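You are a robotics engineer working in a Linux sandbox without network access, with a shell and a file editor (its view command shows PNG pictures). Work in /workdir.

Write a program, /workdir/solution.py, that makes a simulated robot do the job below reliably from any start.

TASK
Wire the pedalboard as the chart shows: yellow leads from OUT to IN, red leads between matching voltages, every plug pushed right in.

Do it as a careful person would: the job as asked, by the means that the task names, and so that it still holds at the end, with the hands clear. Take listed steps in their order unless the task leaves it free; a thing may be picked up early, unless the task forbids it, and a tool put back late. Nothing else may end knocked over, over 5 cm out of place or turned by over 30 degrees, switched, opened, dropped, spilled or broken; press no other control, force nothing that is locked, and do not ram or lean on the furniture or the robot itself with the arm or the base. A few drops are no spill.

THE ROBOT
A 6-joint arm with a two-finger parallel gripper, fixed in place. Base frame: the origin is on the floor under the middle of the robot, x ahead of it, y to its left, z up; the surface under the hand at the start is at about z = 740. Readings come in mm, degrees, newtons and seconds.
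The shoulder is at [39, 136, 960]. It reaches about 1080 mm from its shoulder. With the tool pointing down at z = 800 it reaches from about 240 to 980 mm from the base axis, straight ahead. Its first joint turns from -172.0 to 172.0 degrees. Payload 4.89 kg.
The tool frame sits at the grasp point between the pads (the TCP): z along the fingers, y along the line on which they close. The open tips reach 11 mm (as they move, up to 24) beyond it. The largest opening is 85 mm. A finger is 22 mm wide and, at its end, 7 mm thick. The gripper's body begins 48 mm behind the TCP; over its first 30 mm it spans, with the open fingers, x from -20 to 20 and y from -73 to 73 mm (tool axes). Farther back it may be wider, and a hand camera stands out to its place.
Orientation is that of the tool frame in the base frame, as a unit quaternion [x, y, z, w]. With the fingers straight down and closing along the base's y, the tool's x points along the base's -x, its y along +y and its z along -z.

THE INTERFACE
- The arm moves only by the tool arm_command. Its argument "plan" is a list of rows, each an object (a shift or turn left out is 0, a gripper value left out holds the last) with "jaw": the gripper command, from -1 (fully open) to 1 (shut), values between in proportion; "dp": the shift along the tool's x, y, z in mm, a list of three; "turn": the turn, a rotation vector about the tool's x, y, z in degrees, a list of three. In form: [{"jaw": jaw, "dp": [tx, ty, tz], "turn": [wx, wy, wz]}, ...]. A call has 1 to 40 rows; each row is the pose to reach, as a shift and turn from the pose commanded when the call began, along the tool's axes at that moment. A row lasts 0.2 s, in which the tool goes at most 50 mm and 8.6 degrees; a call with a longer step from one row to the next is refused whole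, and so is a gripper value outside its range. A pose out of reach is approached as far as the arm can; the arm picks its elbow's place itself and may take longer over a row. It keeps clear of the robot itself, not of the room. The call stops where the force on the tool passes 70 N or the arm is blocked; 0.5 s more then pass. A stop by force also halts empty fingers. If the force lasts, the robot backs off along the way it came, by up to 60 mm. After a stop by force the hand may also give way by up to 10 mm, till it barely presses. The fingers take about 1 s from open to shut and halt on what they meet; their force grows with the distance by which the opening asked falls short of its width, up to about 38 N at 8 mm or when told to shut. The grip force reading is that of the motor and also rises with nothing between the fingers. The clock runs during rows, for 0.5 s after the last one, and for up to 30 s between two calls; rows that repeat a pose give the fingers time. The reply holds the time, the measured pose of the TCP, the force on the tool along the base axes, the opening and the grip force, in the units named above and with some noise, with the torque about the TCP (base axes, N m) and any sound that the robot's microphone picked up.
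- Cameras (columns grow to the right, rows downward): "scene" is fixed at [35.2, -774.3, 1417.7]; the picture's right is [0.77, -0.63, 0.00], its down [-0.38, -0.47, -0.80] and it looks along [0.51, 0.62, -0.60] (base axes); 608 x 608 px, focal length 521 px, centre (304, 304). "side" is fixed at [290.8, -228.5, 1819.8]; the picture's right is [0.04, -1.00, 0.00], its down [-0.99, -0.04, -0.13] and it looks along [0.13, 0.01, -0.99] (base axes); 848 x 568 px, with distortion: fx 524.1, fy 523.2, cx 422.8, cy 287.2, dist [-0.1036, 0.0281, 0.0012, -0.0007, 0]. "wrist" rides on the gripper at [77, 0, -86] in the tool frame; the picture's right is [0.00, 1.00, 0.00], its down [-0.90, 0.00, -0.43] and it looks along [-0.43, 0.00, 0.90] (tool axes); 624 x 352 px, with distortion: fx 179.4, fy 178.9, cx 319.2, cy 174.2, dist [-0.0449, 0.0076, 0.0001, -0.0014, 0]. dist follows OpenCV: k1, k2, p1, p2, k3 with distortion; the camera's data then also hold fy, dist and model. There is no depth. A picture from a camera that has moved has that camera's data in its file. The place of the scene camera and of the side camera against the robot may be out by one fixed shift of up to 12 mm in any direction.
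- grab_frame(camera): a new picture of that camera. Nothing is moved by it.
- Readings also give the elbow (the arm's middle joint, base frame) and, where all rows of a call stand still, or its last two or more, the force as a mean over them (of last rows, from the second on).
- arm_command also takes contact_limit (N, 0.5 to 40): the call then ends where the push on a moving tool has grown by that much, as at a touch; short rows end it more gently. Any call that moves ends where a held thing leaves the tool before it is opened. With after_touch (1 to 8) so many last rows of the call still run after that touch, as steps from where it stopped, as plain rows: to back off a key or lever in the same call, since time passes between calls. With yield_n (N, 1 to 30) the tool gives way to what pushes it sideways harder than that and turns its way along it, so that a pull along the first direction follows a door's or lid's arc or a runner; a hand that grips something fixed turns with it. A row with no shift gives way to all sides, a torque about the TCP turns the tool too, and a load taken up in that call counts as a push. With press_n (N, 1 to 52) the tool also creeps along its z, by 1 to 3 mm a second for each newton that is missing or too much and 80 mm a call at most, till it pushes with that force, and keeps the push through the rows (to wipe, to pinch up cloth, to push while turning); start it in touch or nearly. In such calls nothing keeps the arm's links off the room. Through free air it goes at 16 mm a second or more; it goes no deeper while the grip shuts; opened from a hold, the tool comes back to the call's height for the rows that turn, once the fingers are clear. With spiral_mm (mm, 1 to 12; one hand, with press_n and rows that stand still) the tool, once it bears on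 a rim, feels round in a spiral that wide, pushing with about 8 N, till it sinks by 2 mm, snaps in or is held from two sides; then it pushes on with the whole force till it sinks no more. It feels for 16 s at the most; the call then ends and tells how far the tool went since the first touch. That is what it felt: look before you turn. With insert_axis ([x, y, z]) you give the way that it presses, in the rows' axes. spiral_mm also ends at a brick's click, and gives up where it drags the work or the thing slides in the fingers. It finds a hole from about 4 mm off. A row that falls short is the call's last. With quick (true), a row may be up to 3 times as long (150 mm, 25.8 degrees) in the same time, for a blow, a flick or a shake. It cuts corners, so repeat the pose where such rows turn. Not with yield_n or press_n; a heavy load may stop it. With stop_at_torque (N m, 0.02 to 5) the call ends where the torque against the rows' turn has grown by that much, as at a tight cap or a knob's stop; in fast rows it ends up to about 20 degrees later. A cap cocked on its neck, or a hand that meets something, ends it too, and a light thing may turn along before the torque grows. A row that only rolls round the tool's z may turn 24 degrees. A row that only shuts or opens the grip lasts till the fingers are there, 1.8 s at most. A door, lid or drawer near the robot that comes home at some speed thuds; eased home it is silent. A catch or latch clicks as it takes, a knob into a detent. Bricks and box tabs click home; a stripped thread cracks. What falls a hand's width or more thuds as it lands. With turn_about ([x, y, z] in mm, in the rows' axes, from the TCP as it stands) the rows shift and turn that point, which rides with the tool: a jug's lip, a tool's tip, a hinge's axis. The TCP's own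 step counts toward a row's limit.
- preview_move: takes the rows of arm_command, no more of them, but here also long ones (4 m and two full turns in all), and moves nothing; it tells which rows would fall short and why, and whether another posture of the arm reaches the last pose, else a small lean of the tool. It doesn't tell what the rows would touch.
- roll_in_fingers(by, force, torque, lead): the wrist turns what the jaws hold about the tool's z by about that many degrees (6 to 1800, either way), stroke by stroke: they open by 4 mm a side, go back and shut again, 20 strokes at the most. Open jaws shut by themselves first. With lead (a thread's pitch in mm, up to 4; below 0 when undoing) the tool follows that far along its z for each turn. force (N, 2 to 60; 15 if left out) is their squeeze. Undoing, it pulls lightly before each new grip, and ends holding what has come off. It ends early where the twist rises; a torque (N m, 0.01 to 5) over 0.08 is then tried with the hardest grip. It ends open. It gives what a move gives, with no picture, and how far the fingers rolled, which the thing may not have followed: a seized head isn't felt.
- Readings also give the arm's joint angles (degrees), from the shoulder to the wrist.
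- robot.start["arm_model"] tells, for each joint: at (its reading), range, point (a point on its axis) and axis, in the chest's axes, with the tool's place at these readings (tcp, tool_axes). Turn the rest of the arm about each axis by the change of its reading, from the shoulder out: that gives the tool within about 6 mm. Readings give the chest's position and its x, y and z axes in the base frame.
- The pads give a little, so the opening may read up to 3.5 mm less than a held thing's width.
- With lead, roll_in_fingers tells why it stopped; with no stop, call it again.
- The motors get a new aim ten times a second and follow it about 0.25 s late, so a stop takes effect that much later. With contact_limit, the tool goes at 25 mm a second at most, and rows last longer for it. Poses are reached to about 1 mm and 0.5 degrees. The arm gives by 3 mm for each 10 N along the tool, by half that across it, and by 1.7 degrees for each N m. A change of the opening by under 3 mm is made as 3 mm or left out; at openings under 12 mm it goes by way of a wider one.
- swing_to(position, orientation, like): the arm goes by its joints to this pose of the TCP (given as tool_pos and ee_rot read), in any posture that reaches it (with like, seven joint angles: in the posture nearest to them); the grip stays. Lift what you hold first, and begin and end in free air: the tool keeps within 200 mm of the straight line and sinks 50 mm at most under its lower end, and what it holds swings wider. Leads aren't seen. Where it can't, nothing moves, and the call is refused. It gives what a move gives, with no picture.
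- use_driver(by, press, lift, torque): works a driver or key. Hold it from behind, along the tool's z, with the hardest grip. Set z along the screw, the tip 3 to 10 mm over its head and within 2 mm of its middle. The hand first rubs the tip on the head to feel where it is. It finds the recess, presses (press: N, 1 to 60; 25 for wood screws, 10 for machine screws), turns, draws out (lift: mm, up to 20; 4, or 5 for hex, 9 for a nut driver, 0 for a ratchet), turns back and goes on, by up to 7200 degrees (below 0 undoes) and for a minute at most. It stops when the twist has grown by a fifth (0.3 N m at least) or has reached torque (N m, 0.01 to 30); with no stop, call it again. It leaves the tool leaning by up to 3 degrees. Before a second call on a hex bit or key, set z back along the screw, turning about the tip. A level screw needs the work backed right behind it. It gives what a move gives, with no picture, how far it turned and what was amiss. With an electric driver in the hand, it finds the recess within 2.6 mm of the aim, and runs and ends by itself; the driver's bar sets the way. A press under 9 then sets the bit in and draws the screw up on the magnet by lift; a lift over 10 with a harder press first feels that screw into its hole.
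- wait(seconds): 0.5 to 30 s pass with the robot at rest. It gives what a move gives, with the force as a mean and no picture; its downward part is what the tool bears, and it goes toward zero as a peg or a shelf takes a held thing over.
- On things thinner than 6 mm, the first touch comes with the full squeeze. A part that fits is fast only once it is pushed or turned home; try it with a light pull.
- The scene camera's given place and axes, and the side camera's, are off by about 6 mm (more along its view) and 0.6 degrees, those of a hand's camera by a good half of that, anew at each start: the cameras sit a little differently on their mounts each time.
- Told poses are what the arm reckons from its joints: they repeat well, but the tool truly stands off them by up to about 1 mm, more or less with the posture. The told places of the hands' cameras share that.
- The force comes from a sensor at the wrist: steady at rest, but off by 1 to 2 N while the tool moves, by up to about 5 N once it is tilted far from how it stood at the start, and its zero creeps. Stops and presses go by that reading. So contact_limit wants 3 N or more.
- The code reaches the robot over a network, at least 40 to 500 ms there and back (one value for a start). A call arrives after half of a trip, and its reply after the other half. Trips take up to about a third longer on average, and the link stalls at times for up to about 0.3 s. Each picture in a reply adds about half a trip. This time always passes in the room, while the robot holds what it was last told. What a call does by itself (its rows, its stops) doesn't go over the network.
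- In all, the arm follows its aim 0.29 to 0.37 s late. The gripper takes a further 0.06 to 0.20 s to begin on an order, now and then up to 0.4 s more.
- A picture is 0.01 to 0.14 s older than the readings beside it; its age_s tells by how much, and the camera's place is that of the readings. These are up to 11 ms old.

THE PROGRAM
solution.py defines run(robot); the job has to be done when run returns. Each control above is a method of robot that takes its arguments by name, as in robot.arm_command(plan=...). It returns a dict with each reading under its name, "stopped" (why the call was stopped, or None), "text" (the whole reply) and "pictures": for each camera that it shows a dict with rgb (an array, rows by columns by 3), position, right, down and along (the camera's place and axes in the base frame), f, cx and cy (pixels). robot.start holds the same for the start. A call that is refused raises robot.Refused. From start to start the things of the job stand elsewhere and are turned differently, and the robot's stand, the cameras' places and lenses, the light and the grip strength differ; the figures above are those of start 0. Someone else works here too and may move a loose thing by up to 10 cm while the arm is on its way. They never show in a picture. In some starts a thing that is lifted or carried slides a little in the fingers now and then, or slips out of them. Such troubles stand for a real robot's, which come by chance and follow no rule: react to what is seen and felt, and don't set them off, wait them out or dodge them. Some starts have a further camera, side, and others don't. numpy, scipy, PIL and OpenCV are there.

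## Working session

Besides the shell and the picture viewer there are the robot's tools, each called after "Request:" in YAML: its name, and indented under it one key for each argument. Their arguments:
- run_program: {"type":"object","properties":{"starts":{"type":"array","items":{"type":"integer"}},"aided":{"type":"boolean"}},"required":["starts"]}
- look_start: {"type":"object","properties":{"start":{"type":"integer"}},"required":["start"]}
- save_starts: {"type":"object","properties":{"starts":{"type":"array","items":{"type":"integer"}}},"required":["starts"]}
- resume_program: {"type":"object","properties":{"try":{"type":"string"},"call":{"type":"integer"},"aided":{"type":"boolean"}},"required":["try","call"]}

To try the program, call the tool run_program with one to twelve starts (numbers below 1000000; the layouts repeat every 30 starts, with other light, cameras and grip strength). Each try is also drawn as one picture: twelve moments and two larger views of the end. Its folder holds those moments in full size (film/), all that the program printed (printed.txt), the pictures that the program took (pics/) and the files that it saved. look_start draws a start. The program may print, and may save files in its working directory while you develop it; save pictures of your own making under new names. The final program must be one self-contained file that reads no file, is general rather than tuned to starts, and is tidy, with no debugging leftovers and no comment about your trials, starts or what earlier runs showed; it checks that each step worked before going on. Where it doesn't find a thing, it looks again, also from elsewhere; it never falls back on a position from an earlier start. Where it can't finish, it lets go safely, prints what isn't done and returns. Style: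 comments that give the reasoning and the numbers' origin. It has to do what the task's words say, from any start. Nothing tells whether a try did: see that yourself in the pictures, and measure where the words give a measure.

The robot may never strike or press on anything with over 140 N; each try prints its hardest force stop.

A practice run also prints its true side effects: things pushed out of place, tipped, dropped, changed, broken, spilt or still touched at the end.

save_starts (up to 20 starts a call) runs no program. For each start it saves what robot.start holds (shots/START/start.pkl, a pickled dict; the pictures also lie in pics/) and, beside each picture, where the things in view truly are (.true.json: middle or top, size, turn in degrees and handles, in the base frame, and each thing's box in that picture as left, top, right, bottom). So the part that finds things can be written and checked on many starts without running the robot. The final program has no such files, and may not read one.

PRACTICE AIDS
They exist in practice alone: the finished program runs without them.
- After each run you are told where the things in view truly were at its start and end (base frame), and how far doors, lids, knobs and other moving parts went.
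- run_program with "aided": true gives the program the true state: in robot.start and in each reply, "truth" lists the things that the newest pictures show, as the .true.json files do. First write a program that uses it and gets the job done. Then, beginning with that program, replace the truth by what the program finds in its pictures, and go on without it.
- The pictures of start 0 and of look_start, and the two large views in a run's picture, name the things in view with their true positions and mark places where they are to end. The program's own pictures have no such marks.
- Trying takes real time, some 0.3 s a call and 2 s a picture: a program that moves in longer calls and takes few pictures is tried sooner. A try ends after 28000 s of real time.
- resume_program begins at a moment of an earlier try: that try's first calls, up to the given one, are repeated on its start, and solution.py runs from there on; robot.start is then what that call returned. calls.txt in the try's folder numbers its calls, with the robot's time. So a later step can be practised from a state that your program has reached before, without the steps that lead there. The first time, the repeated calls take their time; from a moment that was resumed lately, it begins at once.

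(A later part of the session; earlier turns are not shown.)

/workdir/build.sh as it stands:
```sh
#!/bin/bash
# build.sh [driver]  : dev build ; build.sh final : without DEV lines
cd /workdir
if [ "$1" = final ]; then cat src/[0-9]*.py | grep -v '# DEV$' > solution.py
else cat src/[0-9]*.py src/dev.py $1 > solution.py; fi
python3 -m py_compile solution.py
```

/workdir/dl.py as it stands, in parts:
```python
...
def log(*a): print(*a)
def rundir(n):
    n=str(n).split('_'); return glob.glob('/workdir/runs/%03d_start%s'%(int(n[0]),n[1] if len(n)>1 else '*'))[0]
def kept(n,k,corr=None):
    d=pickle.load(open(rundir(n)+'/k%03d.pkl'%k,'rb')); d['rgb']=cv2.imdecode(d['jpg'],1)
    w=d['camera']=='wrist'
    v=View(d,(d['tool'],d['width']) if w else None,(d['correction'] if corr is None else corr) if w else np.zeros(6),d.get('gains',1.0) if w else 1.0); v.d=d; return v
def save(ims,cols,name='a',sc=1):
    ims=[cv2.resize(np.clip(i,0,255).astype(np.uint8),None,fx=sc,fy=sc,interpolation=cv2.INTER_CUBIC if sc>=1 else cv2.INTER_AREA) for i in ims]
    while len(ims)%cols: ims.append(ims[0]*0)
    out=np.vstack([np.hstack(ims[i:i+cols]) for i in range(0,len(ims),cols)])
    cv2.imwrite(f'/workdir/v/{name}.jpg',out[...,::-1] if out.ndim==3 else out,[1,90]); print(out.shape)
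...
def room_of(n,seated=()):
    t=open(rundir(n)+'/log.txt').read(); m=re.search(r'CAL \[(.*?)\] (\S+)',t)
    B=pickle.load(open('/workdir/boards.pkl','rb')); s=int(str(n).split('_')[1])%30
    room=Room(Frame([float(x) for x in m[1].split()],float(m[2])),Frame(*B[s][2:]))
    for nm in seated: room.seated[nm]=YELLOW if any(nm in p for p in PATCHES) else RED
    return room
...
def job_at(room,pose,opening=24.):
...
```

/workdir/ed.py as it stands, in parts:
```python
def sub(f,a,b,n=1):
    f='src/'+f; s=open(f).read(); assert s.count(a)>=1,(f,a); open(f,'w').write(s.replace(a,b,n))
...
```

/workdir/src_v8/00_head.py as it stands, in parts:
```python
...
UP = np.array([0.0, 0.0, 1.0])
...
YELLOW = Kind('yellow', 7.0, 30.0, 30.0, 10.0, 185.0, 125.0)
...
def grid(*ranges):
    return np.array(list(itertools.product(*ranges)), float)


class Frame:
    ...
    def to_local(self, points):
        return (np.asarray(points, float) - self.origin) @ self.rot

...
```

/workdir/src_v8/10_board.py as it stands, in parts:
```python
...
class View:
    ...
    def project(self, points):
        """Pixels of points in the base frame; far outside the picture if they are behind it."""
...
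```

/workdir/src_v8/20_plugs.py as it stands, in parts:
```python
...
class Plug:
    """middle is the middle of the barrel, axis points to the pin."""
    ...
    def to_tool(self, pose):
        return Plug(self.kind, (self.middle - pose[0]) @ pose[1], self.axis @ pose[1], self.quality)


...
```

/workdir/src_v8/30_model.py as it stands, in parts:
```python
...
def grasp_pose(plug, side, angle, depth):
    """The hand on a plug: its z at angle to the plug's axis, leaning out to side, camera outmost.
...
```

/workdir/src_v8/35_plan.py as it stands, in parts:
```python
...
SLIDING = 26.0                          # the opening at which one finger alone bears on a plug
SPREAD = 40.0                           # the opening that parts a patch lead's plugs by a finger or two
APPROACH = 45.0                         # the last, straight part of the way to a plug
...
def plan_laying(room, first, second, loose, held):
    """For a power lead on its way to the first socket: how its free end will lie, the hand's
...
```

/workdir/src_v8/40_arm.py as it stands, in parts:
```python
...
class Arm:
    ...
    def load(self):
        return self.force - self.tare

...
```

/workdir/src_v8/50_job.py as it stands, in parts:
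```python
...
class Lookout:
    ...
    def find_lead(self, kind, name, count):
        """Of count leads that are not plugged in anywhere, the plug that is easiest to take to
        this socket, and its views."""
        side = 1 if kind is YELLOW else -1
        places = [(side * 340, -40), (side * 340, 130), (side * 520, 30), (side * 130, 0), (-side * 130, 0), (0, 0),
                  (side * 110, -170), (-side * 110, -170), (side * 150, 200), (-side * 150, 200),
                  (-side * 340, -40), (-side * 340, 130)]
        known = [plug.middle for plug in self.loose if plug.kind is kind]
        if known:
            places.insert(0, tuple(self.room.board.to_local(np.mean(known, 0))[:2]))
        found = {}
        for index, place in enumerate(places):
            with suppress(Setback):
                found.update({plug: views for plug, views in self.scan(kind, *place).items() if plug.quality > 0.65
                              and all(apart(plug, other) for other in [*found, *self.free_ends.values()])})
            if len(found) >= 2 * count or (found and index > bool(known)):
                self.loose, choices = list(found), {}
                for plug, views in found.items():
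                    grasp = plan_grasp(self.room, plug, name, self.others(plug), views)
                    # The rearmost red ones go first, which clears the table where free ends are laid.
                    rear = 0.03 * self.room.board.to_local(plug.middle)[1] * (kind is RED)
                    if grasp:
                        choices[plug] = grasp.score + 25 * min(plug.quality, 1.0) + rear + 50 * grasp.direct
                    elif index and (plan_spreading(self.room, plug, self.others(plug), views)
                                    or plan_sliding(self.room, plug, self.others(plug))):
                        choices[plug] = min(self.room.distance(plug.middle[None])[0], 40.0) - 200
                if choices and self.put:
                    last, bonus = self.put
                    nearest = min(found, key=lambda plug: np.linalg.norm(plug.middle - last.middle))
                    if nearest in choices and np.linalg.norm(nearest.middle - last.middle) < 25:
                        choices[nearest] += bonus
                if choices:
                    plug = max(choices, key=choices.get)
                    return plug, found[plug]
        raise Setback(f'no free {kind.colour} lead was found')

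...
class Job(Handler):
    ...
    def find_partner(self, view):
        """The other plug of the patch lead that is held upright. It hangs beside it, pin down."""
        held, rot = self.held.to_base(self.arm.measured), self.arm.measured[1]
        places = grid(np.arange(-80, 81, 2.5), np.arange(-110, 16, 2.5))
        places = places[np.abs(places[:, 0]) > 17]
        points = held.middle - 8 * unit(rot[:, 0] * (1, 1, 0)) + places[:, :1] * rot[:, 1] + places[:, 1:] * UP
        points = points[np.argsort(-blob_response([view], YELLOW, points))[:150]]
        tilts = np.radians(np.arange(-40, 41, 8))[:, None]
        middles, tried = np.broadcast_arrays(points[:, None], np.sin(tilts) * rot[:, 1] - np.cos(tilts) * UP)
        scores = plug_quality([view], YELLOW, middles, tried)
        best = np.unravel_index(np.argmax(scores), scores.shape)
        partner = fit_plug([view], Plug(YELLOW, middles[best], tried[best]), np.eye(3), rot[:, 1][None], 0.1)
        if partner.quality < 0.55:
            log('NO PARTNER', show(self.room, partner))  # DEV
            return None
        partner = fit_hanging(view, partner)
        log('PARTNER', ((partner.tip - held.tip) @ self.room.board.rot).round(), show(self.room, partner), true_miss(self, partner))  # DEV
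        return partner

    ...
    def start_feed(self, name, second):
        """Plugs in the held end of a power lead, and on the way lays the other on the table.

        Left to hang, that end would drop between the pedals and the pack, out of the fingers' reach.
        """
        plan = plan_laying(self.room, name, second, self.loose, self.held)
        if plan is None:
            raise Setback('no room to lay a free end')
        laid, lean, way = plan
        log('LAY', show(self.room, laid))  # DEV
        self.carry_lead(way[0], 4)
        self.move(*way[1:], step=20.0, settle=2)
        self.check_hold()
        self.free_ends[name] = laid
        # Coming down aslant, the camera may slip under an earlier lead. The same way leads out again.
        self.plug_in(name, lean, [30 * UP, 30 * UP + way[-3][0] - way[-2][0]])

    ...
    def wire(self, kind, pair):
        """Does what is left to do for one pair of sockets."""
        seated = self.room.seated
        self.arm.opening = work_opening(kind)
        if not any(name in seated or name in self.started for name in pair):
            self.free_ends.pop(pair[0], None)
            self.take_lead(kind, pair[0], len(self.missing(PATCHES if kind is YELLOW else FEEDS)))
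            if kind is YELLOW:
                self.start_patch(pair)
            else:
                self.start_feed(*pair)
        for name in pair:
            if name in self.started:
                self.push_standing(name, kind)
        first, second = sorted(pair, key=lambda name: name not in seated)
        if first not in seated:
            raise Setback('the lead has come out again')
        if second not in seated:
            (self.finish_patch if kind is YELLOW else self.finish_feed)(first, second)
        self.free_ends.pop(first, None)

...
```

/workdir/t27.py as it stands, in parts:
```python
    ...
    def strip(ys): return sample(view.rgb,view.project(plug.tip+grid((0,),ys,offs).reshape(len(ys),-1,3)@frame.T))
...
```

```bash
cd /workdir && cat ed.py && python3 - <<'E'
from ed import *
sub(J,"""        places = grid(np.arange(-80, 81, 2.5), np.arange(-110, 16, 2.5))
""","""        # The cord keeps it 20 to 45 mm to the side; what is farther off stands in the next pedal.
        places = grid(np.arange(-55, 56, 2.5), np.arange(-110, 16, 2.5))
""")
E
cat > t44.py <<'E'
exec(open('dl.py').read())
def nominal(kind,angle):
    p=Plug(kind,np.array([600.,0,750]),np.array([1.,0,0])); return p.to_tool(grasp_pose(p,UP,angle,kind.radius-.7))
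cases='31_111:39 31_61:55 31_88:43 33_1203:37 33_1203:39 33_1206:46 33_1206:53 33_1206:66 33_1207:24 33_1207:55 33_1212:45 33_1213:55 33_1215:46 33_1215:53 33_1216:55'.split()
ims=[]
for c in cases:
    r,k=c.split(':'); k=int(k); ang=None
    for l in open(rundir(r)+'/log.txt'):
        if l.startswith('GRASP'): ang=float(re.search(r'\] (\S+) ',l).group(1))
        if l.strip().startswith('k%03d'%k): break
    v=kept(r,k); room=room_of(r); j=job_at(room,v.d['tool']); j.arm.measured=v.d['tool']; j.held=nominal(YELLOW,ang)
    print(c,end=' '); p=j.find_partner(v)
    im=v.rgb.copy()
    if p:
        for x in (p.tip,p.face,p.tail): cv2.circle(im,tuple(v.project(x).round().astype(int).tolist()),2,(255,0,255),-1)
    im=np.ascontiguousarray(im[60:300,170:470]); cv2.putText(im,c,(2,12),0,0.4,(255,0,255),1); ims.append(im)
save(ims,5,sc=1.2)
E
python3 t44.py
```

```text
def sub(f,a,b,n=1):
    f='src/'+f; s=open(f).read(); assert s.count(a)>=1,(f,a); open(f,'w').write(s.replace(a,b,n))
def between(f,a,b,new):
    f='src/'+f; s=open(f).read(); i=s.index(a); j=s.index(b,i) if b else len(s); open(f,'w').write(s[:i]+new+s[j:])
H,B,P,M,L,A,J='00_head.py','10_board.py','20_plugs.py','30_model.py','35_plan.py','40_arm.py','50_job.py'
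31_111:39 PARTNER [-28.   7. -40.] (78 -4 60.3 az311 el-79 q1.00) 
31_61:55 PARTNER [ 35.  12. -37.] (133 -8 40.3 az58 el-80 q1.03) 
31_88:43 PARTNER [-32.   3. -48.] (70 -2 56.2 az293 el-79 q0.94) 
33_1203:37 PARTNER [-29.   4. -46.] (73 -4 58.6 az293 el-79 q0.97) 
33_1203:39 PARTNER [-30.   4. -47.] (72 -4 57.3 az293 el-79 q0.94) 
33_1206:46 PARTNER [-32.  13. -50.] (76 -2 56.5 az290 el-79 q0.99) 
33_1206:53 PARTNER [-40.  22. -63.] (64 7 51.1 az292 el-82 q0.94) 
33_1206:66 PARTNER [-33.  17. -67.] (76 -1 58.2 az288 el-81 q0.97) 
33_1207:24 NO PARTNER (-34 27 155.1 az90 el-53 q0.00)
33_1207:55 PARTNER [-33.   8. -47.] (72 -2 58.9 az296 el-79 q0.97) 
33_1212:45 PARTNER [-34.   8. -55.] (78 -8 58.4 az303 el-80 q0.96) 
33_1213:55 NO PARTNER (74 25 157.3 az90 el-59 q0.00)
33_1215:46 PARTNER [-33.  16. -47.] (75 4 56.4 az298 el-81 q1.02) 
33_1215:53 PARTNER [-33.  20. -37.] (73 4 34.3 az298 el-80 q1.02) 
33_1216:55 PARTNER [-30.   1. -43.] (74 -5 58.1 az290 el-79 q0.98) 
(864, 1800, 3)
```

View /workdir/v/a.jpg

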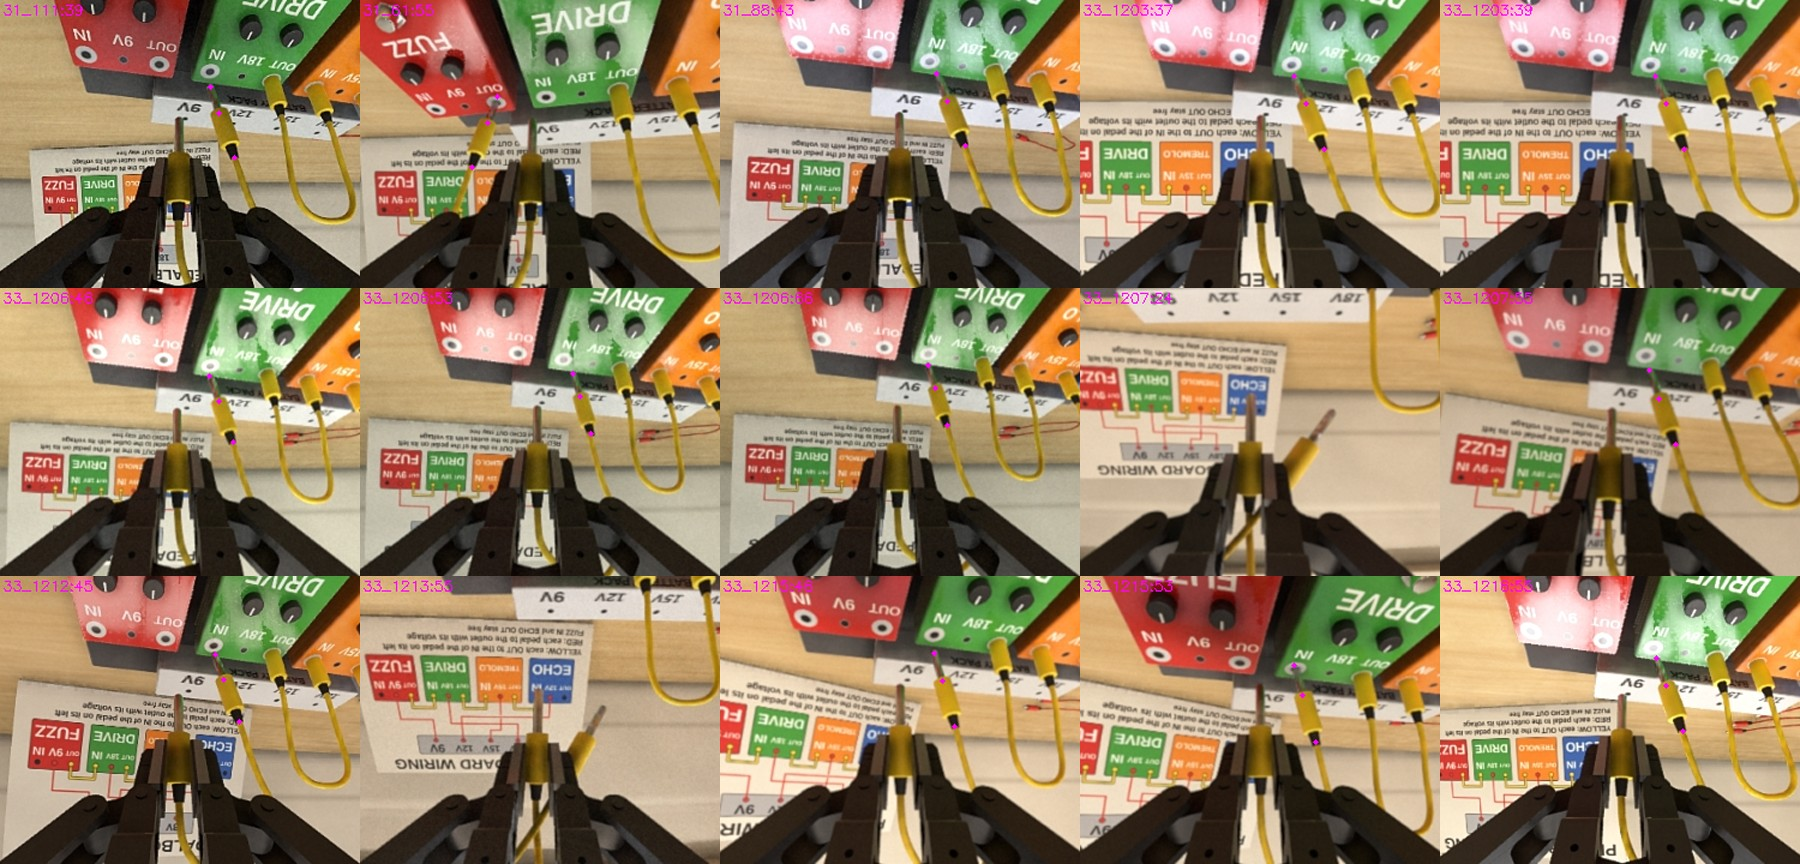

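```bash
cd /workdir && python3 - <<'E'
from ed import *
sub(J,"""        known = [plug.middle for plug in self.loose if plug.kind is kind]
        if known:
            places.insert(0, tuple(self.room.board.to_local(np.mean(known, 0))[:2]))
        found = {}
        for index, place in enumerate(places):
""","""        known = [plug.middle for plug in self.loose if plug.kind is kind]
        last, bonus = self.put if self.put and self.put[0].kind is kind else (None, 0.0)
        recent = ([last.middle] if last else []) + ([np.mean(known, 0)] if known else [])
        found = {}
        for index, place in enumerate([*(self.room.board.to_local(point)[:2] for point in recent), *places]):
""")
sub(J,"(found and index > bool(known))","(found and index > len(recent))")
sub(J,"""                if choices and self.put:
                    last, bonus = self.put
                    nearest""","""                if choices and last:
                    nearest""")
sub(J,"np.linalg.norm(nearest.middle - last.middle) < 25","np.linalg.norm(nearest.middle - last.middle) < 50")
sub(J,"""            self.free_ends.pop(pair[0], None)
            self.take_lead""","""            if pair[0] in self.free_ends:       # a lead that has come out again lies in the way, so it goes first
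                self.put = self.free_ends.pop(pair[0]), 100.0
            self.take_lead""")
sub(J,"plan = plan_laying(self.room, name, second, self.loose, self.held)","plan = plan_laying(self.room, name, second, [*self.loose, *self.free_ends.values()], self.held)")
sub(L,"SPREAD = 40.0 ","SPREAD = 32.0 ")
E
./build.sh d_none.py; ls shots | wc -l; python3 - <<'E'
import json,glob
f=sorted(glob.glob('/workdir/shots/3/**/*.true.json',recursive=True))
print(f)
d=json.load(open(f[0])); print(json.dumps(d)[:2500])
E
```

```text
30
['/workdir/shots/3/pics/000_scene.true.json', '/workdir/shots/3/pics/000_side.true.json', '/workdir/shots/3/pics/000_wrist.true.json']
{"time_s": 0.0, "things": [{"name": "yellow patch lead", "centre": [592.0, -375.0, 744.0], "corners": [[609.0, -326.0, 747.0], [567.0, -330.0, 747.0], [577.0, -408.0, 742.0], [613.0, -404.0, 742.0]], "top_z": 747.0, "box": [255, 400, 289, 448]}, {"name": "yellow patch plug", "centre": [563.0, -297.0, 747.0], "size": [14.0, 14.0, 70.0], "yaw": 25.0, "tilt": 90, "foot_top_z": [740.0, 754.0], "box": [250, 373, 260, 405]}, {"name": "yellow patch plug", "centre": [605.0, -293.0, 747.0], "size": [14.0, 14.0, 70.0], "yaw": 169.0, "tilt": 90, "foot_top_z": [740.0, 754.0], "box": [274, 370, 284, 402]}, {"name": "yellow patch lead", "centre": [702.0, -498.0, 744.0], "corners": [[684.0, -450.0, 747.0], [683.0, -528.0, 742.0], [719.0, -530.0, 742.0], [726.0, -452.0, 747.0]], "top_z": 747.0, "box": [332, 461, 368, 518]}, {"name": "yellow patch plug", "centre": [685.0, -417.0, 747.0], "size": [14.0, 14.0, 70.0], "yaw": 17.0, "tilt": 90, "foot_top_z": [740.0, 754.0], "box": [327, 424, 338, 463]}, {"name": "yellow patch plug", "centre": [727.0, -419.0, 747.0], "size": [14.0, 14.0, 70.0], "yaw": 160.0, "tilt": 90, "foot_top_z": [740.0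, 754.0], "box": [354, 423, 365, 462]}, {"name": "yellow patch lead", "centre": [819.0, -516.0, 744.0], "corners": [[834.0, -466.0, 747.0], [792.0, -472.0, 747.0], [805.0, -549.0, 742.0], [840.0, -544.0, 742.0]], "top_z": 747.0, "box": [406, 465, 454, 524]}, {"name": "yellow patch plug", "centre": [788.0, -439.0, 747.0], "size": [14.0, 14.0, 70.0], "yaw": 27.0, "tilt": 90, "foot_top_z": [740.0, 754.0], "box": [391, 432, 410, 471]}, {"name": "yellow patch plug", "centre": [830.0, -433.0, 747.0], "size": [14.0, 14.0, 70.0], "yaw": 170.0, "tilt": 90, "foot_top_z": [740.0, 754.0], "box": [416, 427, 436, 466]}, {"name": "red power lead", "centre": [566.0, 233.0, 742.0], "corners": [[570.0, 295.0, 742.0], [522.0, 171.0, 746.0], [561.0, 157.0, 746.0], [598.0, 288.0, 742.0]], "top_z": 746.0, "box": [236, 212, 269, 241]}, {"name": "red power plug", "centre": [515.0, 151.0, 746.0], "size": [12.0, 12.0, 46.0], "yaw": -7.0, "tilt": 90, "foot_top_z": [740.0, 752.0], "box": [228, 239, 237, 250]}, {"name": "red power plug", "centre": [555.0, 137.0, 746.0], "size": [12.0, 12.0, 46.0], "yaw": 147.0, "tilt": 90, "foot_top_z": [740.0, 752.0], "box": [245, 241, 254, 253]}, {"name": "red power lead", "centre": [662.0, 301.0, 742.0], "corners": [[666.0, 366.0, 742.0], [625.0, 235.0, 746.0], [664.0, 225.0, 746.0], [692.0, 355.0, 742.0]], "top_z": 746.0, "box": [278,
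```

```bash
cd /workdir && rm -rf src_v8 && cp -r src src_v9 && ./build.sh d_none.py && python3 -m pyflakes solution.py 2>/dev/null | head
```

```text
(no output)
```

Request:
run_program:
  starts: [1217,1218,1219,1220,1222,1223,1224,1225,1227,1229,1243]

```text
start 1217: the program ran to its end; ended at 1045 s after 496 calls; force stops 0; side effects: none; picture: runs/035_start1217/film.png
truly, at the start (base frame, mm): yellow patch lead middle [633.0, -549.0, 744.0]; yellow patch plug middle [606.0, -470.0, 747.0], turned 24.0 degrees; yellow patch plug middle [648.0, -467.0, 747.0], turned 167.0 degrees; yellow patch lead middle [720.0, -514.0, 744.0]; yellow patch plug middle [693.0, -436.0, 747.0], turned 25.0 degrees; yellow patch plug middle [735.0, -433.0, 747.0], turned 168.0 degrees; yellow patch lead middle [810.0, -520.0, 744.0]; yellow patch plug middle [780.0, -443.0, 747.0], turned 26.0 degrees; yellow patch plug middle [821.0, -438.0, 747.0], turned 169.0 degrees; red power lead middle [550.0, 250.0, 742.0]; red power plug middle [512.0, 161.0, 746.0], turned 2.0 degrees; red power plug middle [554.0, 153.0, 746.0], turned 156.0 degrees; red power lead middle [617.0, 256.0, 742.0]; red power plug middle [614.0, 159.0, 746.0], turned 23.0 degrees; red power plug middle [655.0, 167.0, 746.0], turned 177.0 degrees; red power lead middle [846.0, 93.0, 742.0]
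truly, at the end (base frame, mm): yellow patch lead middle [653.0, -47.0, 891.0]; yellow patch plug middle [650.0, -70.0, 811.0], turned 13.0 degrees; yellow patch plug middle [646.0, -25.0, 811.0], turned 11.0 degrees; yellow patch lead middle [661.0, -152.0, 891.0]; yellow patch plug middle [659.0, -176.0, 811.0], turned 14.0 degrees; yellow patch plug middle [655.0, -130.0, 811.0], turned 12.0 degrees; yellow patch lead middle [671.0, -259.0, 891.0]; yellow patch plug middle [669.0, -280.0, 811.0], turned -1.0 degrees; yellow patch plug middle [665.0, -235.0, 811.0], turned -7.0 degrees; red power lead middle [692.0, -228.0, 848.0]; red power plug middle [672.0, -310.0, 819.0], turned 176.0 degrees; red power plug middle [742.0, -236.0, 819.0], turned -90.0 degrees; red power lead middle [703.0, -79.0, 877.0]; red power plug middle [737.0, -176.0, 820.0], turned -117.0 degrees; red power plug middle [643.0, 4.0, 819.0], turned -175.0 degrees; red power lead middle [698.0, -114.0, 846.0]
All seven leads are plugged in.

start 1218: the program ran to its end; ended at 1110 s after 540 calls; force stops 0; side effects: none; picture: runs/035_start1218/film.png
truly, at the start (base frame, mm): yellow patch lead middle [556.0, -460.0, 744.0]; yellow patch plug middle [580.0, -381.0, 747.0], turned -23.0 degrees; yellow patch plug middle [616.0, -403.0, 747.0], turned 131.0 degrees; yellow patch lead middle [774.0, -485.0, 744.0]; yellow patch plug middle [720.0, -422.0, 747.0], turned 46.0 degrees; yellow patch plug middle [758.0, -403.0, 747.0], turned -171.0 degrees; yellow patch lead middle [887.0, -490.0, 744.0]; yellow patch plug middle [866.0, -410.0, 747.0], turned 20.0 degrees; yellow patch plug middle [908.0, -410.0, 747.0], turned 163.0 degrees; red power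 lead middle [619.0, 288.0, 742.0]; red power plug middle [572.0, 203.0, 746.0], turned -5.0 degrees; red power plug middle [612.0, 191.0, 746.0], turned 150.0 degrees; red power lead middle [708.0, 278.0, 742.0]; red power plug middle [670.0, 189.0, 746.0], turned 2.0 degrees; red power plug middle [712.0, 182.0, 746.0], turned 156.0 degrees; red power lead middle [785.0, 310.0, 742.0]
truly, at the end (base frame, mm): yellow patch lead middle [734.0, 16.0, 891.0]; yellow patch plug middle [731.0, -6.0, 811.0], turned -1.0 degrees; yellow patch plug middle [729.0, 39.0, 811.0], turned -4.0 degrees; yellow patch lead middle [764.0, -183.0, 877.0]; yellow patch plug middle [742.0, -216.0, 811.0], turned 14.0 degrees; yellow patch plug middle [739.0, -172.0, 811.0], turned 9.0 degrees; yellow patch lead middle [742.0, -82.0, 888.0]; yellow patch plug middle [736.0, -112.0, 811.0], turned -2.0 degrees; yellow patch plug middle [734.0, -66.0, 811.0], turned -5.0 degrees; red power lead middle [777.0, -243.0, 835.0]; red power plug middle [743.0, -246.0, 819.0], turned -177.0 degrees; red power plug middle [817.0, -174.0, 819.0], turned 101.0 degrees; red power lead middle [788.0, 6.0, 859.0]; red power plug middle [732.0, -36.0, 820.0], turned 138.0 degrees; red power plug middle [810.0, -55.0, 820.0], turned -97.0 degrees; red power lead middle [763.0, -38.0, 853.0]
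All seven leads are plugged in.

start 1219: the program ran to its end; ended at 1001 s after 496 calls; force stops 0; side effects: none; picture: runs/035_start1219/film.png
truly, at the start (base frame, mm): yellow patch lead middle [549.0, -404.0, 744.0]; yellow patch plug middle [507.0, -333.0, 747.0], turned 36.0 degrees; yellow patch plug middle [547.0, -321.0, 747.0], turned 179.0 degrees; yellow patch lead middle [661.0, -371.0, 744.0]; yellow patch plug middle [631.0, -294.0, 747.0], turned 26.0 degrees; yellow patch plug middle [673.0, -289.0, 747.0], turned 169.0 degrees; yellow patch lead middle [775.0, -285.0, 744.0]; yellow patch plug middle [767.0, -203.0, 747.0], turned 11.0 degrees; yellow patch plug middle [808.0, -209.0, 747.0], turned 154.0 degrees; red power lead middle [477.0, 403.0, 742.0]; red power plug middle [466.0, 307.0, 746.0], turned 18.0 degrees; red power plug middle [507.0, 311.0, 746.0], turned 172.0 degrees; red power lead middle [584.0, 388.0, 742.0]; red power plug middle [575.0, 292.0, 746.0], turned 19.0 degrees; red power plug middle [616.0, 297.0, 746.0], turned 173.0 degrees; red power lead middle [656.0, 398.0, 742.0]
truly, at the end (base frame, mm): yellow patch lead middle [604.0, 116.0, 891.0]; yellow patch plug middle [601.0, 92.0, 811.0], turned 13.0 degrees; yellow patch plug middle [598.0, 137.0, 811.0], turned 10.0 degrees; yellow patch lead middle [610.0, 8.0, 891.0]; yellow patch plug middle [607.0, -14.0, 811.0], turned -4.0 degrees; yellow patch plug middle [605.0, 32.0, 811.0], turned -5.0 degrees; yellow patch lead middle [616.0, -95.0, 891.0]; yellow patch plug middle [614.0, -119.0, 811.0], turned 7.0 degrees; yellow patch plug middle [611.0, -74.0, 811.0], turned 6.0 degrees; red power lead middle [639.0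, -66.0, 848.0]; red power plug middle [616.0, -149.0, 820.0], turned -159.0 degrees; red power plug middle [688.0, -76.0, 819.0], turned -87.0 degrees; red power lead middle [642.0, 83.0, 866.0]; red power plug middle [596.0, 166.0, 819.0], turned -164.0 degrees; red power plug middle [685.0, -16.0, 819.0], turned -59.0 degrees; red power lead middle [666.0, 96.0, 835.0]
All seven leads are plugged in.

start 1220: the program ran to its end; ended at 1110 s after 531 calls; force stops 0; side effects: none; picture: runs/035_start1220/film.png
truly, at the start (base frame, mm): yellow patch lead middle [523.0, -471.0, 744.0]; yellow patch plug middle [503.0, -391.0, 747.0], turned 19.0 degrees; yellow patch plug middle [546.0, -391.0, 747.0], turned 162.0 degrees; yellow patch lead middle [677.0, -502.0, 744.0]; yellow patch plug middle [652.0, -423.0, 747.0], turned 23.0 degrees; yellow patch plug middle [694.0, -421.0, 747.0], turned 166.0 degrees; yellow patch lead middle [753.0, -507.0, 744.0]; yellow patch plug middle [748.0, -424.0, 747.0], turned 9.0 degrees; yellow patch plug middle [789.0, -432.0, 747.0], turned 152.0 degrees; red power lead middle [456.0, 304.0, 742.0]; red power plug middle [496.0, 216.0, 746.0], turned -145.0 degrees; red power plug middle [530.0, 242.0, 746.0], turned -145.0 degrees; red power lead middle [615.0, 271.0, 742.0]; red power plug middle [587.0, 179.0, 746.0], turned 8.0 degrees; red power plug middle [628.0, 176.0, 746.0], turned 162.0 degrees; red power lead middle [695.0, 293.0, 742.0]
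truly, at the end (base frame, mm): yellow patch lead middle [590.0, -8.0, 888.0]; yellow patch plug middle [596.0, -19.0, 811.0], turned 3.0 degrees; yellow patch plug middle [588.0, 25.0, 811.0], turned 4.0 degrees; yellow patch lead middle [616.0, -100.0, 891.0]; yellow patch plug middle [615.0, -124.0, 811.0], turned 20.0 degrees; yellow patch plug middle [607.0, -78.0, 811.0], turned 17.0 degrees; yellow patch lead middle [631.0, -202.0, 890.0]; yellow patch plug middle [634.0, -227.0, 811.0], turned 19.0 degrees; yellow patch plug middle [626.0, -183.0, 811.0], turned 16.0 degrees; red power lead middle [653.0, -21.0, 874.0]; red power plug middle [692.0, -117.0, 819.0], turned -116.0 degrees; red power plug middle [583.0, 54.0, 820.0], turned -174.0 degrees; red power lead middle [656.0, -2.0, 865.0]; red power plug middle [602.0, -49.0, 819.0], turned 146.0 degrees; red power plug middle [682.0, -58.0, 820.0], turned -90.0 degrees; red power lead middle [632.0, -48.0, 854.0]
All seven leads are plugged in.

start 1222: the program ran to its end; ended at 1023 s after 514 calls; force stops 0; side effects: none; picture: runs/035_start1222/film.png
truly, at the start (base frame, mm): yellow patch lead middle [450.0, -420.0, 744.0]; yellow patch plug middle [474.0, -341.0, 747.0], turned -12.0 degrees; yellow patch plug middle [510.0, -363.0, 747.0], turned 132.0 degrees; yellow patch lead middle [568.0, -424.0, 744.0]; yellow patch plug middle [569.0, -341.0, 747.0], turned 4.0 degrees; yellow patch plug middle [610.0, -352.0, 747.0], turned 147.0 degrees; yellow patch lead middle [701.0, -460.0, 744.0]; yellow patch plug middle [684.0, -379.0, 747.0], turned 17.0 degrees; yellow patch plug middle [726.0, -381.0, 747.0], turned 160.0 degrees; red power lead middle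 [443.0, 330.0, 742.0]; red power plug middle [429.0, 235.0, 746.0], turned 16.0 degrees; red power plug middle [471.0, 238.0, 746.0], turned 171.0 degrees; red power lead middle [578.0, 313.0, 742.0]; red power plug middle [524.0, 233.0, 746.0], turned -10.0 degrees; red power plug middle [563.0, 218.0, 746.0], turned 144.0 degrees; red power lead middle [653.0, 304.0, 742.0]
truly, at the end (base frame, mm): yellow patch lead middle [572.0, 44.0, 859.0]; yellow patch plug middle [595.0, 27.0, 812.0], turned -7.0 degrees; yellow patch plug middle [594.0, 71.0, 811.0], turned -12.0 degrees; yellow patch lead middle [600.0, -56.0, 891.0]; yellow patch plug middle [597.0, -80.0, 811.0], turned 11.0 degrees; yellow patch plug middle [596.0, -34.0, 811.0], turned 9.0 degrees; yellow patch lead middle [600.0, -160.0, 888.0]; yellow patch plug middle [600.0, -185.0, 811.0], turned 10.0 degrees; yellow patch plug middle [599.0, -139.0, 811.0], turned 7.0 degrees; red power lead middle [626.0, -134.0, 853.0]; red power plug middle [601.0, -215.0, 820.0], turned 174.0 degrees; red power plug middle [676.0, -145.0, 819.0], turned -90.0 degrees; red power lead middle [650.0, 15.0, 874.0]; red power plug middle [675.0, -85.0, 819.0], turned -127.0 degrees; red power plug middle [593.0, 101.0, 820.0], turned -173.0 degrees; red power lead middle [644.0, 33.0, 859.0]
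All seven leads are plugged in.

start 1223: the program ran to its end; ended at 981 s after 485 calls; force stops 0; side effects: none; picture: runs/035_start1223/film.png
truly, at the start (base frame, mm): yellow patch lead middle [450.0, -347.0, 744.0]; yellow patch plug middle [420.0, -269.0, 747.0], turned 27.0 degrees; yellow patch plug middle [462.0, -264.0, 747.0], turned 170.0 degrees; yellow patch lead middle [627.0, -393.0, 744.0]; yellow patch plug middle [586.0, -321.0, 747.0], turned 35.0 degrees; yellow patch plug middle [627.0, -310.0, 747.0], turned 178.0 degrees; yellow patch lead middle [688.0, -386.0, 744.0]; yellow patch plug middle [686.0, -303.0, 747.0], turned 7.0 degrees; yellow patch plug middle [727.0, -313.0, 747.0], turned 150.0 degrees; red power lead middle [437.0, 339.0, 742.0]; red power plug middle [448.0, 243.0, 746.0], turned 31.0 degrees; red power plug middle [487.0, 256.0, 746.0], turned -175.0 degrees; red power lead middle [557.0, 381.0, 742.0]; red power plug middle [532.0, 287.0, 746.0], turned 12.0 degrees; red power plug middle [574.0, 286.0, 746.0], turned 160.0 degrees; red power lead middle [614.0, 380.0, 744.0]
truly, at the end (base frame, mm): yellow patch lead middle [638.0, -15.0, 891.0]; yellow patch plug middle [630.0, -36.0, 811.0], turned -6.0 degrees; yellow patch plug middle [633.0, 10.0, 811.0], turned -7.0 degrees; yellow patch lead middle [643.0, 93.0, 891.0]; yellow patch plug middle [638.0, 70.0, 811.0], turned 9.0 degrees; yellow patch plug middle [641.0, 115.0, 811.0], turned 3.0 degrees; yellow patch lead middle [637.0, -98.0, 877.0]; yellow patch plug middle [623.0, -141.0, 811.0], turned 8.0 degrees; yellow patch plug middle [626.0, -96.0, 811.0], turned 2.0 degrees; red power lead middle [643.0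, -118.0, 895.0]; red power plug middle [621.0, -171.0, 820.0], turned -68.0 degrees; red power plug middle [703.0, -108.0, 819.0], turned 92.0 degrees; red power lead middle [691.0, 54.0, 872.0]; red power plug middle [707.0, -48.0, 819.0], turned -140.0 degrees; red power plug middle [643.0, 144.0, 820.0], turned -166.0 degrees; red power lead middle [693.0, 71.0, 832.0]
All seven leads are plugged in.

start 1224: the program ran to its end; ended at 1048 s after 487 calls; force stops 0; side effects: none; picture: runs/035_start1224/film.png
truly, at the start (base frame, mm): yellow patch lead middle [493.0, -460.0, 744.0]; yellow patch plug middle [444.0, -393.0, 747.0], turned 42.0 degrees; yellow patch plug middle [483.0, -377.0, 747.0], turned -175.0 degrees; yellow patch lead middle [592.0, -486.0, 744.0]; yellow patch plug middle [569.0, -407.0, 747.0], turned 22.0 degrees; yellow patch plug middle [611.0, -405.0, 747.0], turned 165.0 degrees; yellow patch lead middle [700.0, -472.0, 744.0]; yellow patch plug middle [684.0, -390.0, 747.0], turned 17.0 degrees; yellow patch plug middle [726.0, -392.0, 747.0], turned 160.0 degrees; red power lead middle [502.0, 290.0, 744.0]; red power plug middle [442.0, 215.0, 746.0], turned 153.0 degrees; red power plug middle [479.0, 197.0, 746.0], turned 162.0 degrees; red power lead middle [483.0, 202.0, 742.0]; red power plug middle [450.0, 111.0, 746.0], turned 4.0 degrees; red power plug middle [492.0, 106.0, 746.0], turned 15.0 degrees; red power lead middle [581.0, 310.0, 742.0]
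truly, at the end (base frame, mm): yellow patch lead middle [644.0, -103.0, 891.0]; yellow patch plug middle [641.0, -124.0, 811.0], turned -5.0 degrees; yellow patch plug middle [639.0, -78.0, 811.0], turned -10.0 degrees; yellow patch lead middle [640.0, 5.0, 891.0]; yellow patch plug middle [637.0, -18.0, 811.0], turned 7.0 degrees; yellow patch plug middle [635.0, 27.0, 811.0], turned 6.0 degrees; yellow patch lead middle [650.0, -201.0, 890.0]; yellow patch plug middle [645.0, -229.0, 811.0], turned 12.0 degrees; yellow patch plug middle [644.0, -184.0, 811.0], turned 9.0 degrees; red power lead middle [654.0, -233.0, 842.0]; red power plug middle [648.0, -259.0, 820.0], turned -124.0 degrees; red power plug middle [721.0, -188.0, 819.0], turned 87.0 degrees; red power lead middle [694.0, -28.0, 870.0]; red power plug middle [718.0, -128.0, 820.0], turned -127.0 degrees; red power plug middle [634.0, 56.0, 820.0], turned -172.0 degrees; red power lead middle [695.0, -8.0, 858.0]
All seven leads are plugged in.

start 1225: the program ran to its end; ended at 1025 s after 512 calls; force stops 0; side effects: none; picture: runs/035_start1225/film.png
truly, at the start (base frame, mm): yellow patch lead middle [576.0, -375.0, 744.0]; yellow patch plug middle [520.0, -314.0, 747.0], turned 48.0 degrees; yellow patch plug middle [557.0, -295.0, 747.0], turned -169.0 degrees; yellow patch lead middle [641.0, -381.0, 744.0]; yellow patch plug middle [638.0, -298.0, 747.0], turned 8.0 degrees; yellow patch plug middle [679.0, -307.0, 747.0], turned 151.0 degrees; yellow patch lead middle [802.0, -382.0, 744.0]; yellow patch plug middle [756.0, -313.0, 747.0], turned 39.0 degrees; yellow patch plug middle [796.0, -300.0, 747.0], turned -178.0 degrees; red power lead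 middle [500.0, 353.0, 742.0]; red power plug middle [461.0, 265.0, 746.0], turned 1.0 degrees; red power plug middle [502.0, 256.0, 746.0], turned 155.0 degrees; red power lead middle [593.0, 379.0, 742.0]; red power plug middle [584.0, 283.0, 746.0], turned 19.0 degrees; red power plug middle [625.0, 288.0, 746.0], turned 173.0 degrees; red power lead middle [679.0, 407.0, 742.0]
truly, at the end (base frame, mm): yellow patch lead middle [659.0, 113.0, 881.0]; yellow patch plug middle [681.0, 82.0, 811.0], turned 10.0 degrees; yellow patch plug middle [681.0, 127.0, 811.0], turned 5.0 degrees; yellow patch lead middle [683.0, -1.0, 891.0]; yellow patch plug middle [679.0, -24.0, 811.0], turned 9.0 degrees; yellow patch plug middle [679.0, 22.0, 811.0], turned 6.0 degrees; yellow patch lead middle [682.0, -100.0, 890.0]; yellow patch plug middle [676.0, -129.0, 811.0], turned 5.0 degrees; yellow patch plug middle [677.0, -84.0, 811.0], turned 5.0 degrees; red power lead middle [733.0, 70.0, 870.0]; red power plug middle [755.0, -32.0, 820.0], turned -135.0 degrees; red power plug middle [682.0, 157.0, 819.0], turned -167.0 degrees; red power lead middle [747.0, 83.0, 860.0]; red power plug middle [680.0, 52.0, 819.0], turned 137.0 degrees; red power plug middle [757.0, 28.0, 819.0], turned -95.0 degrees; red power lead middle [700.0, 46.0, 859.0]
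All seven leads are plugged in.

start 1227: the program ran to its end; ended at 921 s after 465 calls; force stops 0; side effects: none; picture: runs/035_start1227/film.png
truly, at the start (base frame, mm): yellow patch lead middle [512.0, -490.0, 744.0]; yellow patch plug middle [505.0, -407.0, 747.0], turned 10.0 degrees; yellow patch plug middle [546.0, -414.0, 747.0], turned 153.0 degrees; yellow patch lead middle [620.0, -494.0, 744.0]; yellow patch plug middle [596.0, -414.0, 747.0], turned 22.0 degrees; yellow patch plug middle [638.0, -413.0, 747.0], turned 165.0 degrees; yellow patch lead middle [758.0, -487.0, 744.0]; yellow patch plug middle [709.0, -420.0, 747.0], turned 42.0 degrees; yellow patch plug middle [748.0, -404.0, 747.0], turned -175.0 degrees; red power lead middle [417.0, 261.0, 742.0]; red power plug middle [442.0, 167.0, 746.0], turned 40.0 degrees; red power plug middle [479.0, 187.0, 746.0], turned -166.0 degrees; red power lead middle [515.0, 275.0, 742.0]; red power plug middle [530.0, 180.0, 746.0], turned 33.0 degrees; red power plug middle [569.0, 195.0, 746.0], turned -172.0 degrees; red power lead middle [629.0, 270.0, 742.0]
truly, at the end (base frame, mm): yellow patch lead middle [567.0, 1.0, 891.0]; yellow patch plug middle [566.0, -21.0, 811.0], turned 4.0 degrees; yellow patch plug middle [560.0, 23.0, 811.0], turned 0.0 degrees; yellow patch lead middle [581.0, -102.0, 891.0]; yellow patch plug middle [581.0, -126.0, 811.0], turned 16.0 degrees; yellow patch plug middle [574.0, -81.0, 811.0], turned 12.0 degrees; yellow patch lead middle [596.0, -206.0, 891.0]; yellow patch plug middle [595.0, -230.0, 811.0], turned 20.0 degrees; yellow patch plug middle [589.0, -186.0, 811.0], turned 15.0 degrees; red power lead middle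 [615.0, -177.0, 855.0]; red power plug middle [599.0, -260.0, 819.0], turned -173.0 degrees; red power plug middle [666.0, -182.0, 819.0], turned -83.0 degrees; red power lead middle [624.0, -25.0, 871.0]; red power plug middle [658.0, -123.0, 819.0], turned -119.0 degrees; red power plug middle [556.0, 53.0, 819.0], turned -165.0 degrees; red power lead middle [586.0, -59.0, 847.0]
All seven leads are plugged in.

start 1229: the program ran to its end; ended at 1022 s after 507 calls; force stops 0; side effects: none; picture: runs/035_start1229/film.png
truly, at the start (base frame, mm): yellow patch lead middle [638.0, -394.0, 744.0]; yellow patch plug middle [600.0, -321.0, 747.0], turned 32.0 degrees; yellow patch plug middle [641.0, -311.0, 747.0], turned 176.0 degrees; yellow patch lead middle [719.0, -380.0, 744.0]; yellow patch plug middle [697.0, -300.0, 747.0], turned 21.0 degrees; yellow patch plug middle [739.0, -300.0, 747.0], turned 164.0 degrees; yellow patch lead middle [809.0, -363.0, 744.0]; yellow patch plug middle [780.0, -285.0, 747.0], turned 26.0 degrees; yellow patch plug middle [822.0, -281.0, 747.0], turned 169.0 degrees; red power lead middle [494.0, 215.0, 742.0]; red power plug middle [529.0, 125.0, 746.0], turned -146.0 degrees; red power plug middle [563.0, 148.0, 746.0], turned -146.0 degrees; red power lead middle [680.0, 413.0, 742.0]; red power plug middle [632.0, 330.0, 746.0], turned -6.0 degrees; red power plug middle [672.0, 317.0, 746.0], turned 149.0 degrees; red power lead middle [729.0, 370.0, 742.0]
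truly, at the end (base frame, mm): yellow patch lead middle [710.0, 99.0, 862.0]; yellow patch plug middle [720.0, 91.0, 811.0], turned 9.0 degrees; yellow patch plug middle [720.0, 135.0, 811.0], turned 4.0 degrees; yellow patch lead middle [722.0, 3.0, 891.0]; yellow patch plug middle [720.0, -16.0, 812.0], turned 11.0 degrees; yellow patch plug middle [720.0, 31.0, 811.0], turned 5.0 degrees; yellow patch lead middle [732.0, -76.0, 877.0]; yellow patch plug middle [720.0, -121.0, 811.0], turned 11.0 degrees; yellow patch plug middle [720.0, -76.0, 812.0], turned 6.0 degrees; red power lead middle [778.0, 79.0, 866.0]; red power plug middle [797.0, -22.0, 819.0], turned -122.0 degrees; red power plug middle [720.0, 165.0, 820.0], turned 177.0 degrees; red power lead middle [776.0, 96.0, 829.0]; red power plug middle [719.0, 60.0, 820.0], turned 149.0 degrees; red power plug middle [797.0, 38.0, 820.0], turned -95.0 degrees; red power lead middle [796.0, -153.0, 839.0]
9V there was no room to take the plug
All seven leads are plugged in.

start 1243: the program ran to its end; ended at 1066 s after 503 calls; force stops 0; side effects: none; picture: runs/035_start1243/film.png
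truly, at the start (base frame, mm): yellow patch lead middle [585.0, -593.0, 745.0]; yellow patch plug middle [531.0, -530.0, 747.0], turned 28.0 degrees; yellow patch plug middle [566.0, -513.0, 747.0], turned 2.0 degrees; yellow patch lead middle [633.0, -584.0, 747.0]; yellow patch plug middle [636.0, -502.0, 747.0], turned -17.0 degrees; yellow patch plug middle [676.0, -512.0, 747.0], turned -26.0 degrees; yellow patch lead middle [735.0, -584.0, 744.0]; yellow patch plug middle [721.0, -502.0, 747.0], turned 15.0 degrees; yellow patch plug middle [763.0, -505.0, 747.0], turned 158.0 degrees; red power lead middle [503.0, 212.0, 742.0]; red power plug middle [467.0, 122.0, 746.0], turned 3.0 degrees; red power plug middle [509.0, 115.0, 746.0], turned 157.0 degrees; red power lead middle [566.0, 171.0, 742.0]; red power plug middle [567.0, 74.0, 746.0], turned 25.0 degrees; red power plug middle [608.0, 84.0, 746.0], turned 179.0 degrees; red power lead middle [665.0, 188.0, 742.0]
truly, at the end (base frame, mm): yellow patch lead middle [651.0, -289.0, 889.0]; yellow patch plug middle [653.0, -271.0, 811.0], turned -176.0 degrees; yellow patch plug middle [655.0, -316.0, 811.0], turned -170.0 degrees; yellow patch lead middle [656.0, -79.0, 889.0]; yellow patch plug middle [644.0, -105.0, 811.0], turned 22.0 degrees; yellow patch plug middle [641.0, -60.0, 811.0], turned 17.0 degrees; yellow patch lead middle [652.0, -189.0, 891.0]; yellow patch plug middle [650.0, -211.0, 811.0], turned -5.0 degrees; yellow patch plug middle [647.0, -165.0, 811.0], turned -9.0 degrees; red power lead middle [680.0, -265.0, 848.0]; red power plug middle [657.0, -346.0, 820.0], turned 180.0 degrees; red power plug middle [730.0, -274.0, 819.0], turned -89.0 degrees; red power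 lead middle [698.0, -114.0, 877.0]; red power plug middle [727.0, -213.0, 820.0], turned -127.0 degrees; red power plug middle [640.0, -30.0, 819.0], turned -165.0 degrees; red power lead middle [683.0, -101.0, 884.0]
All seven leads are plugged in.
```

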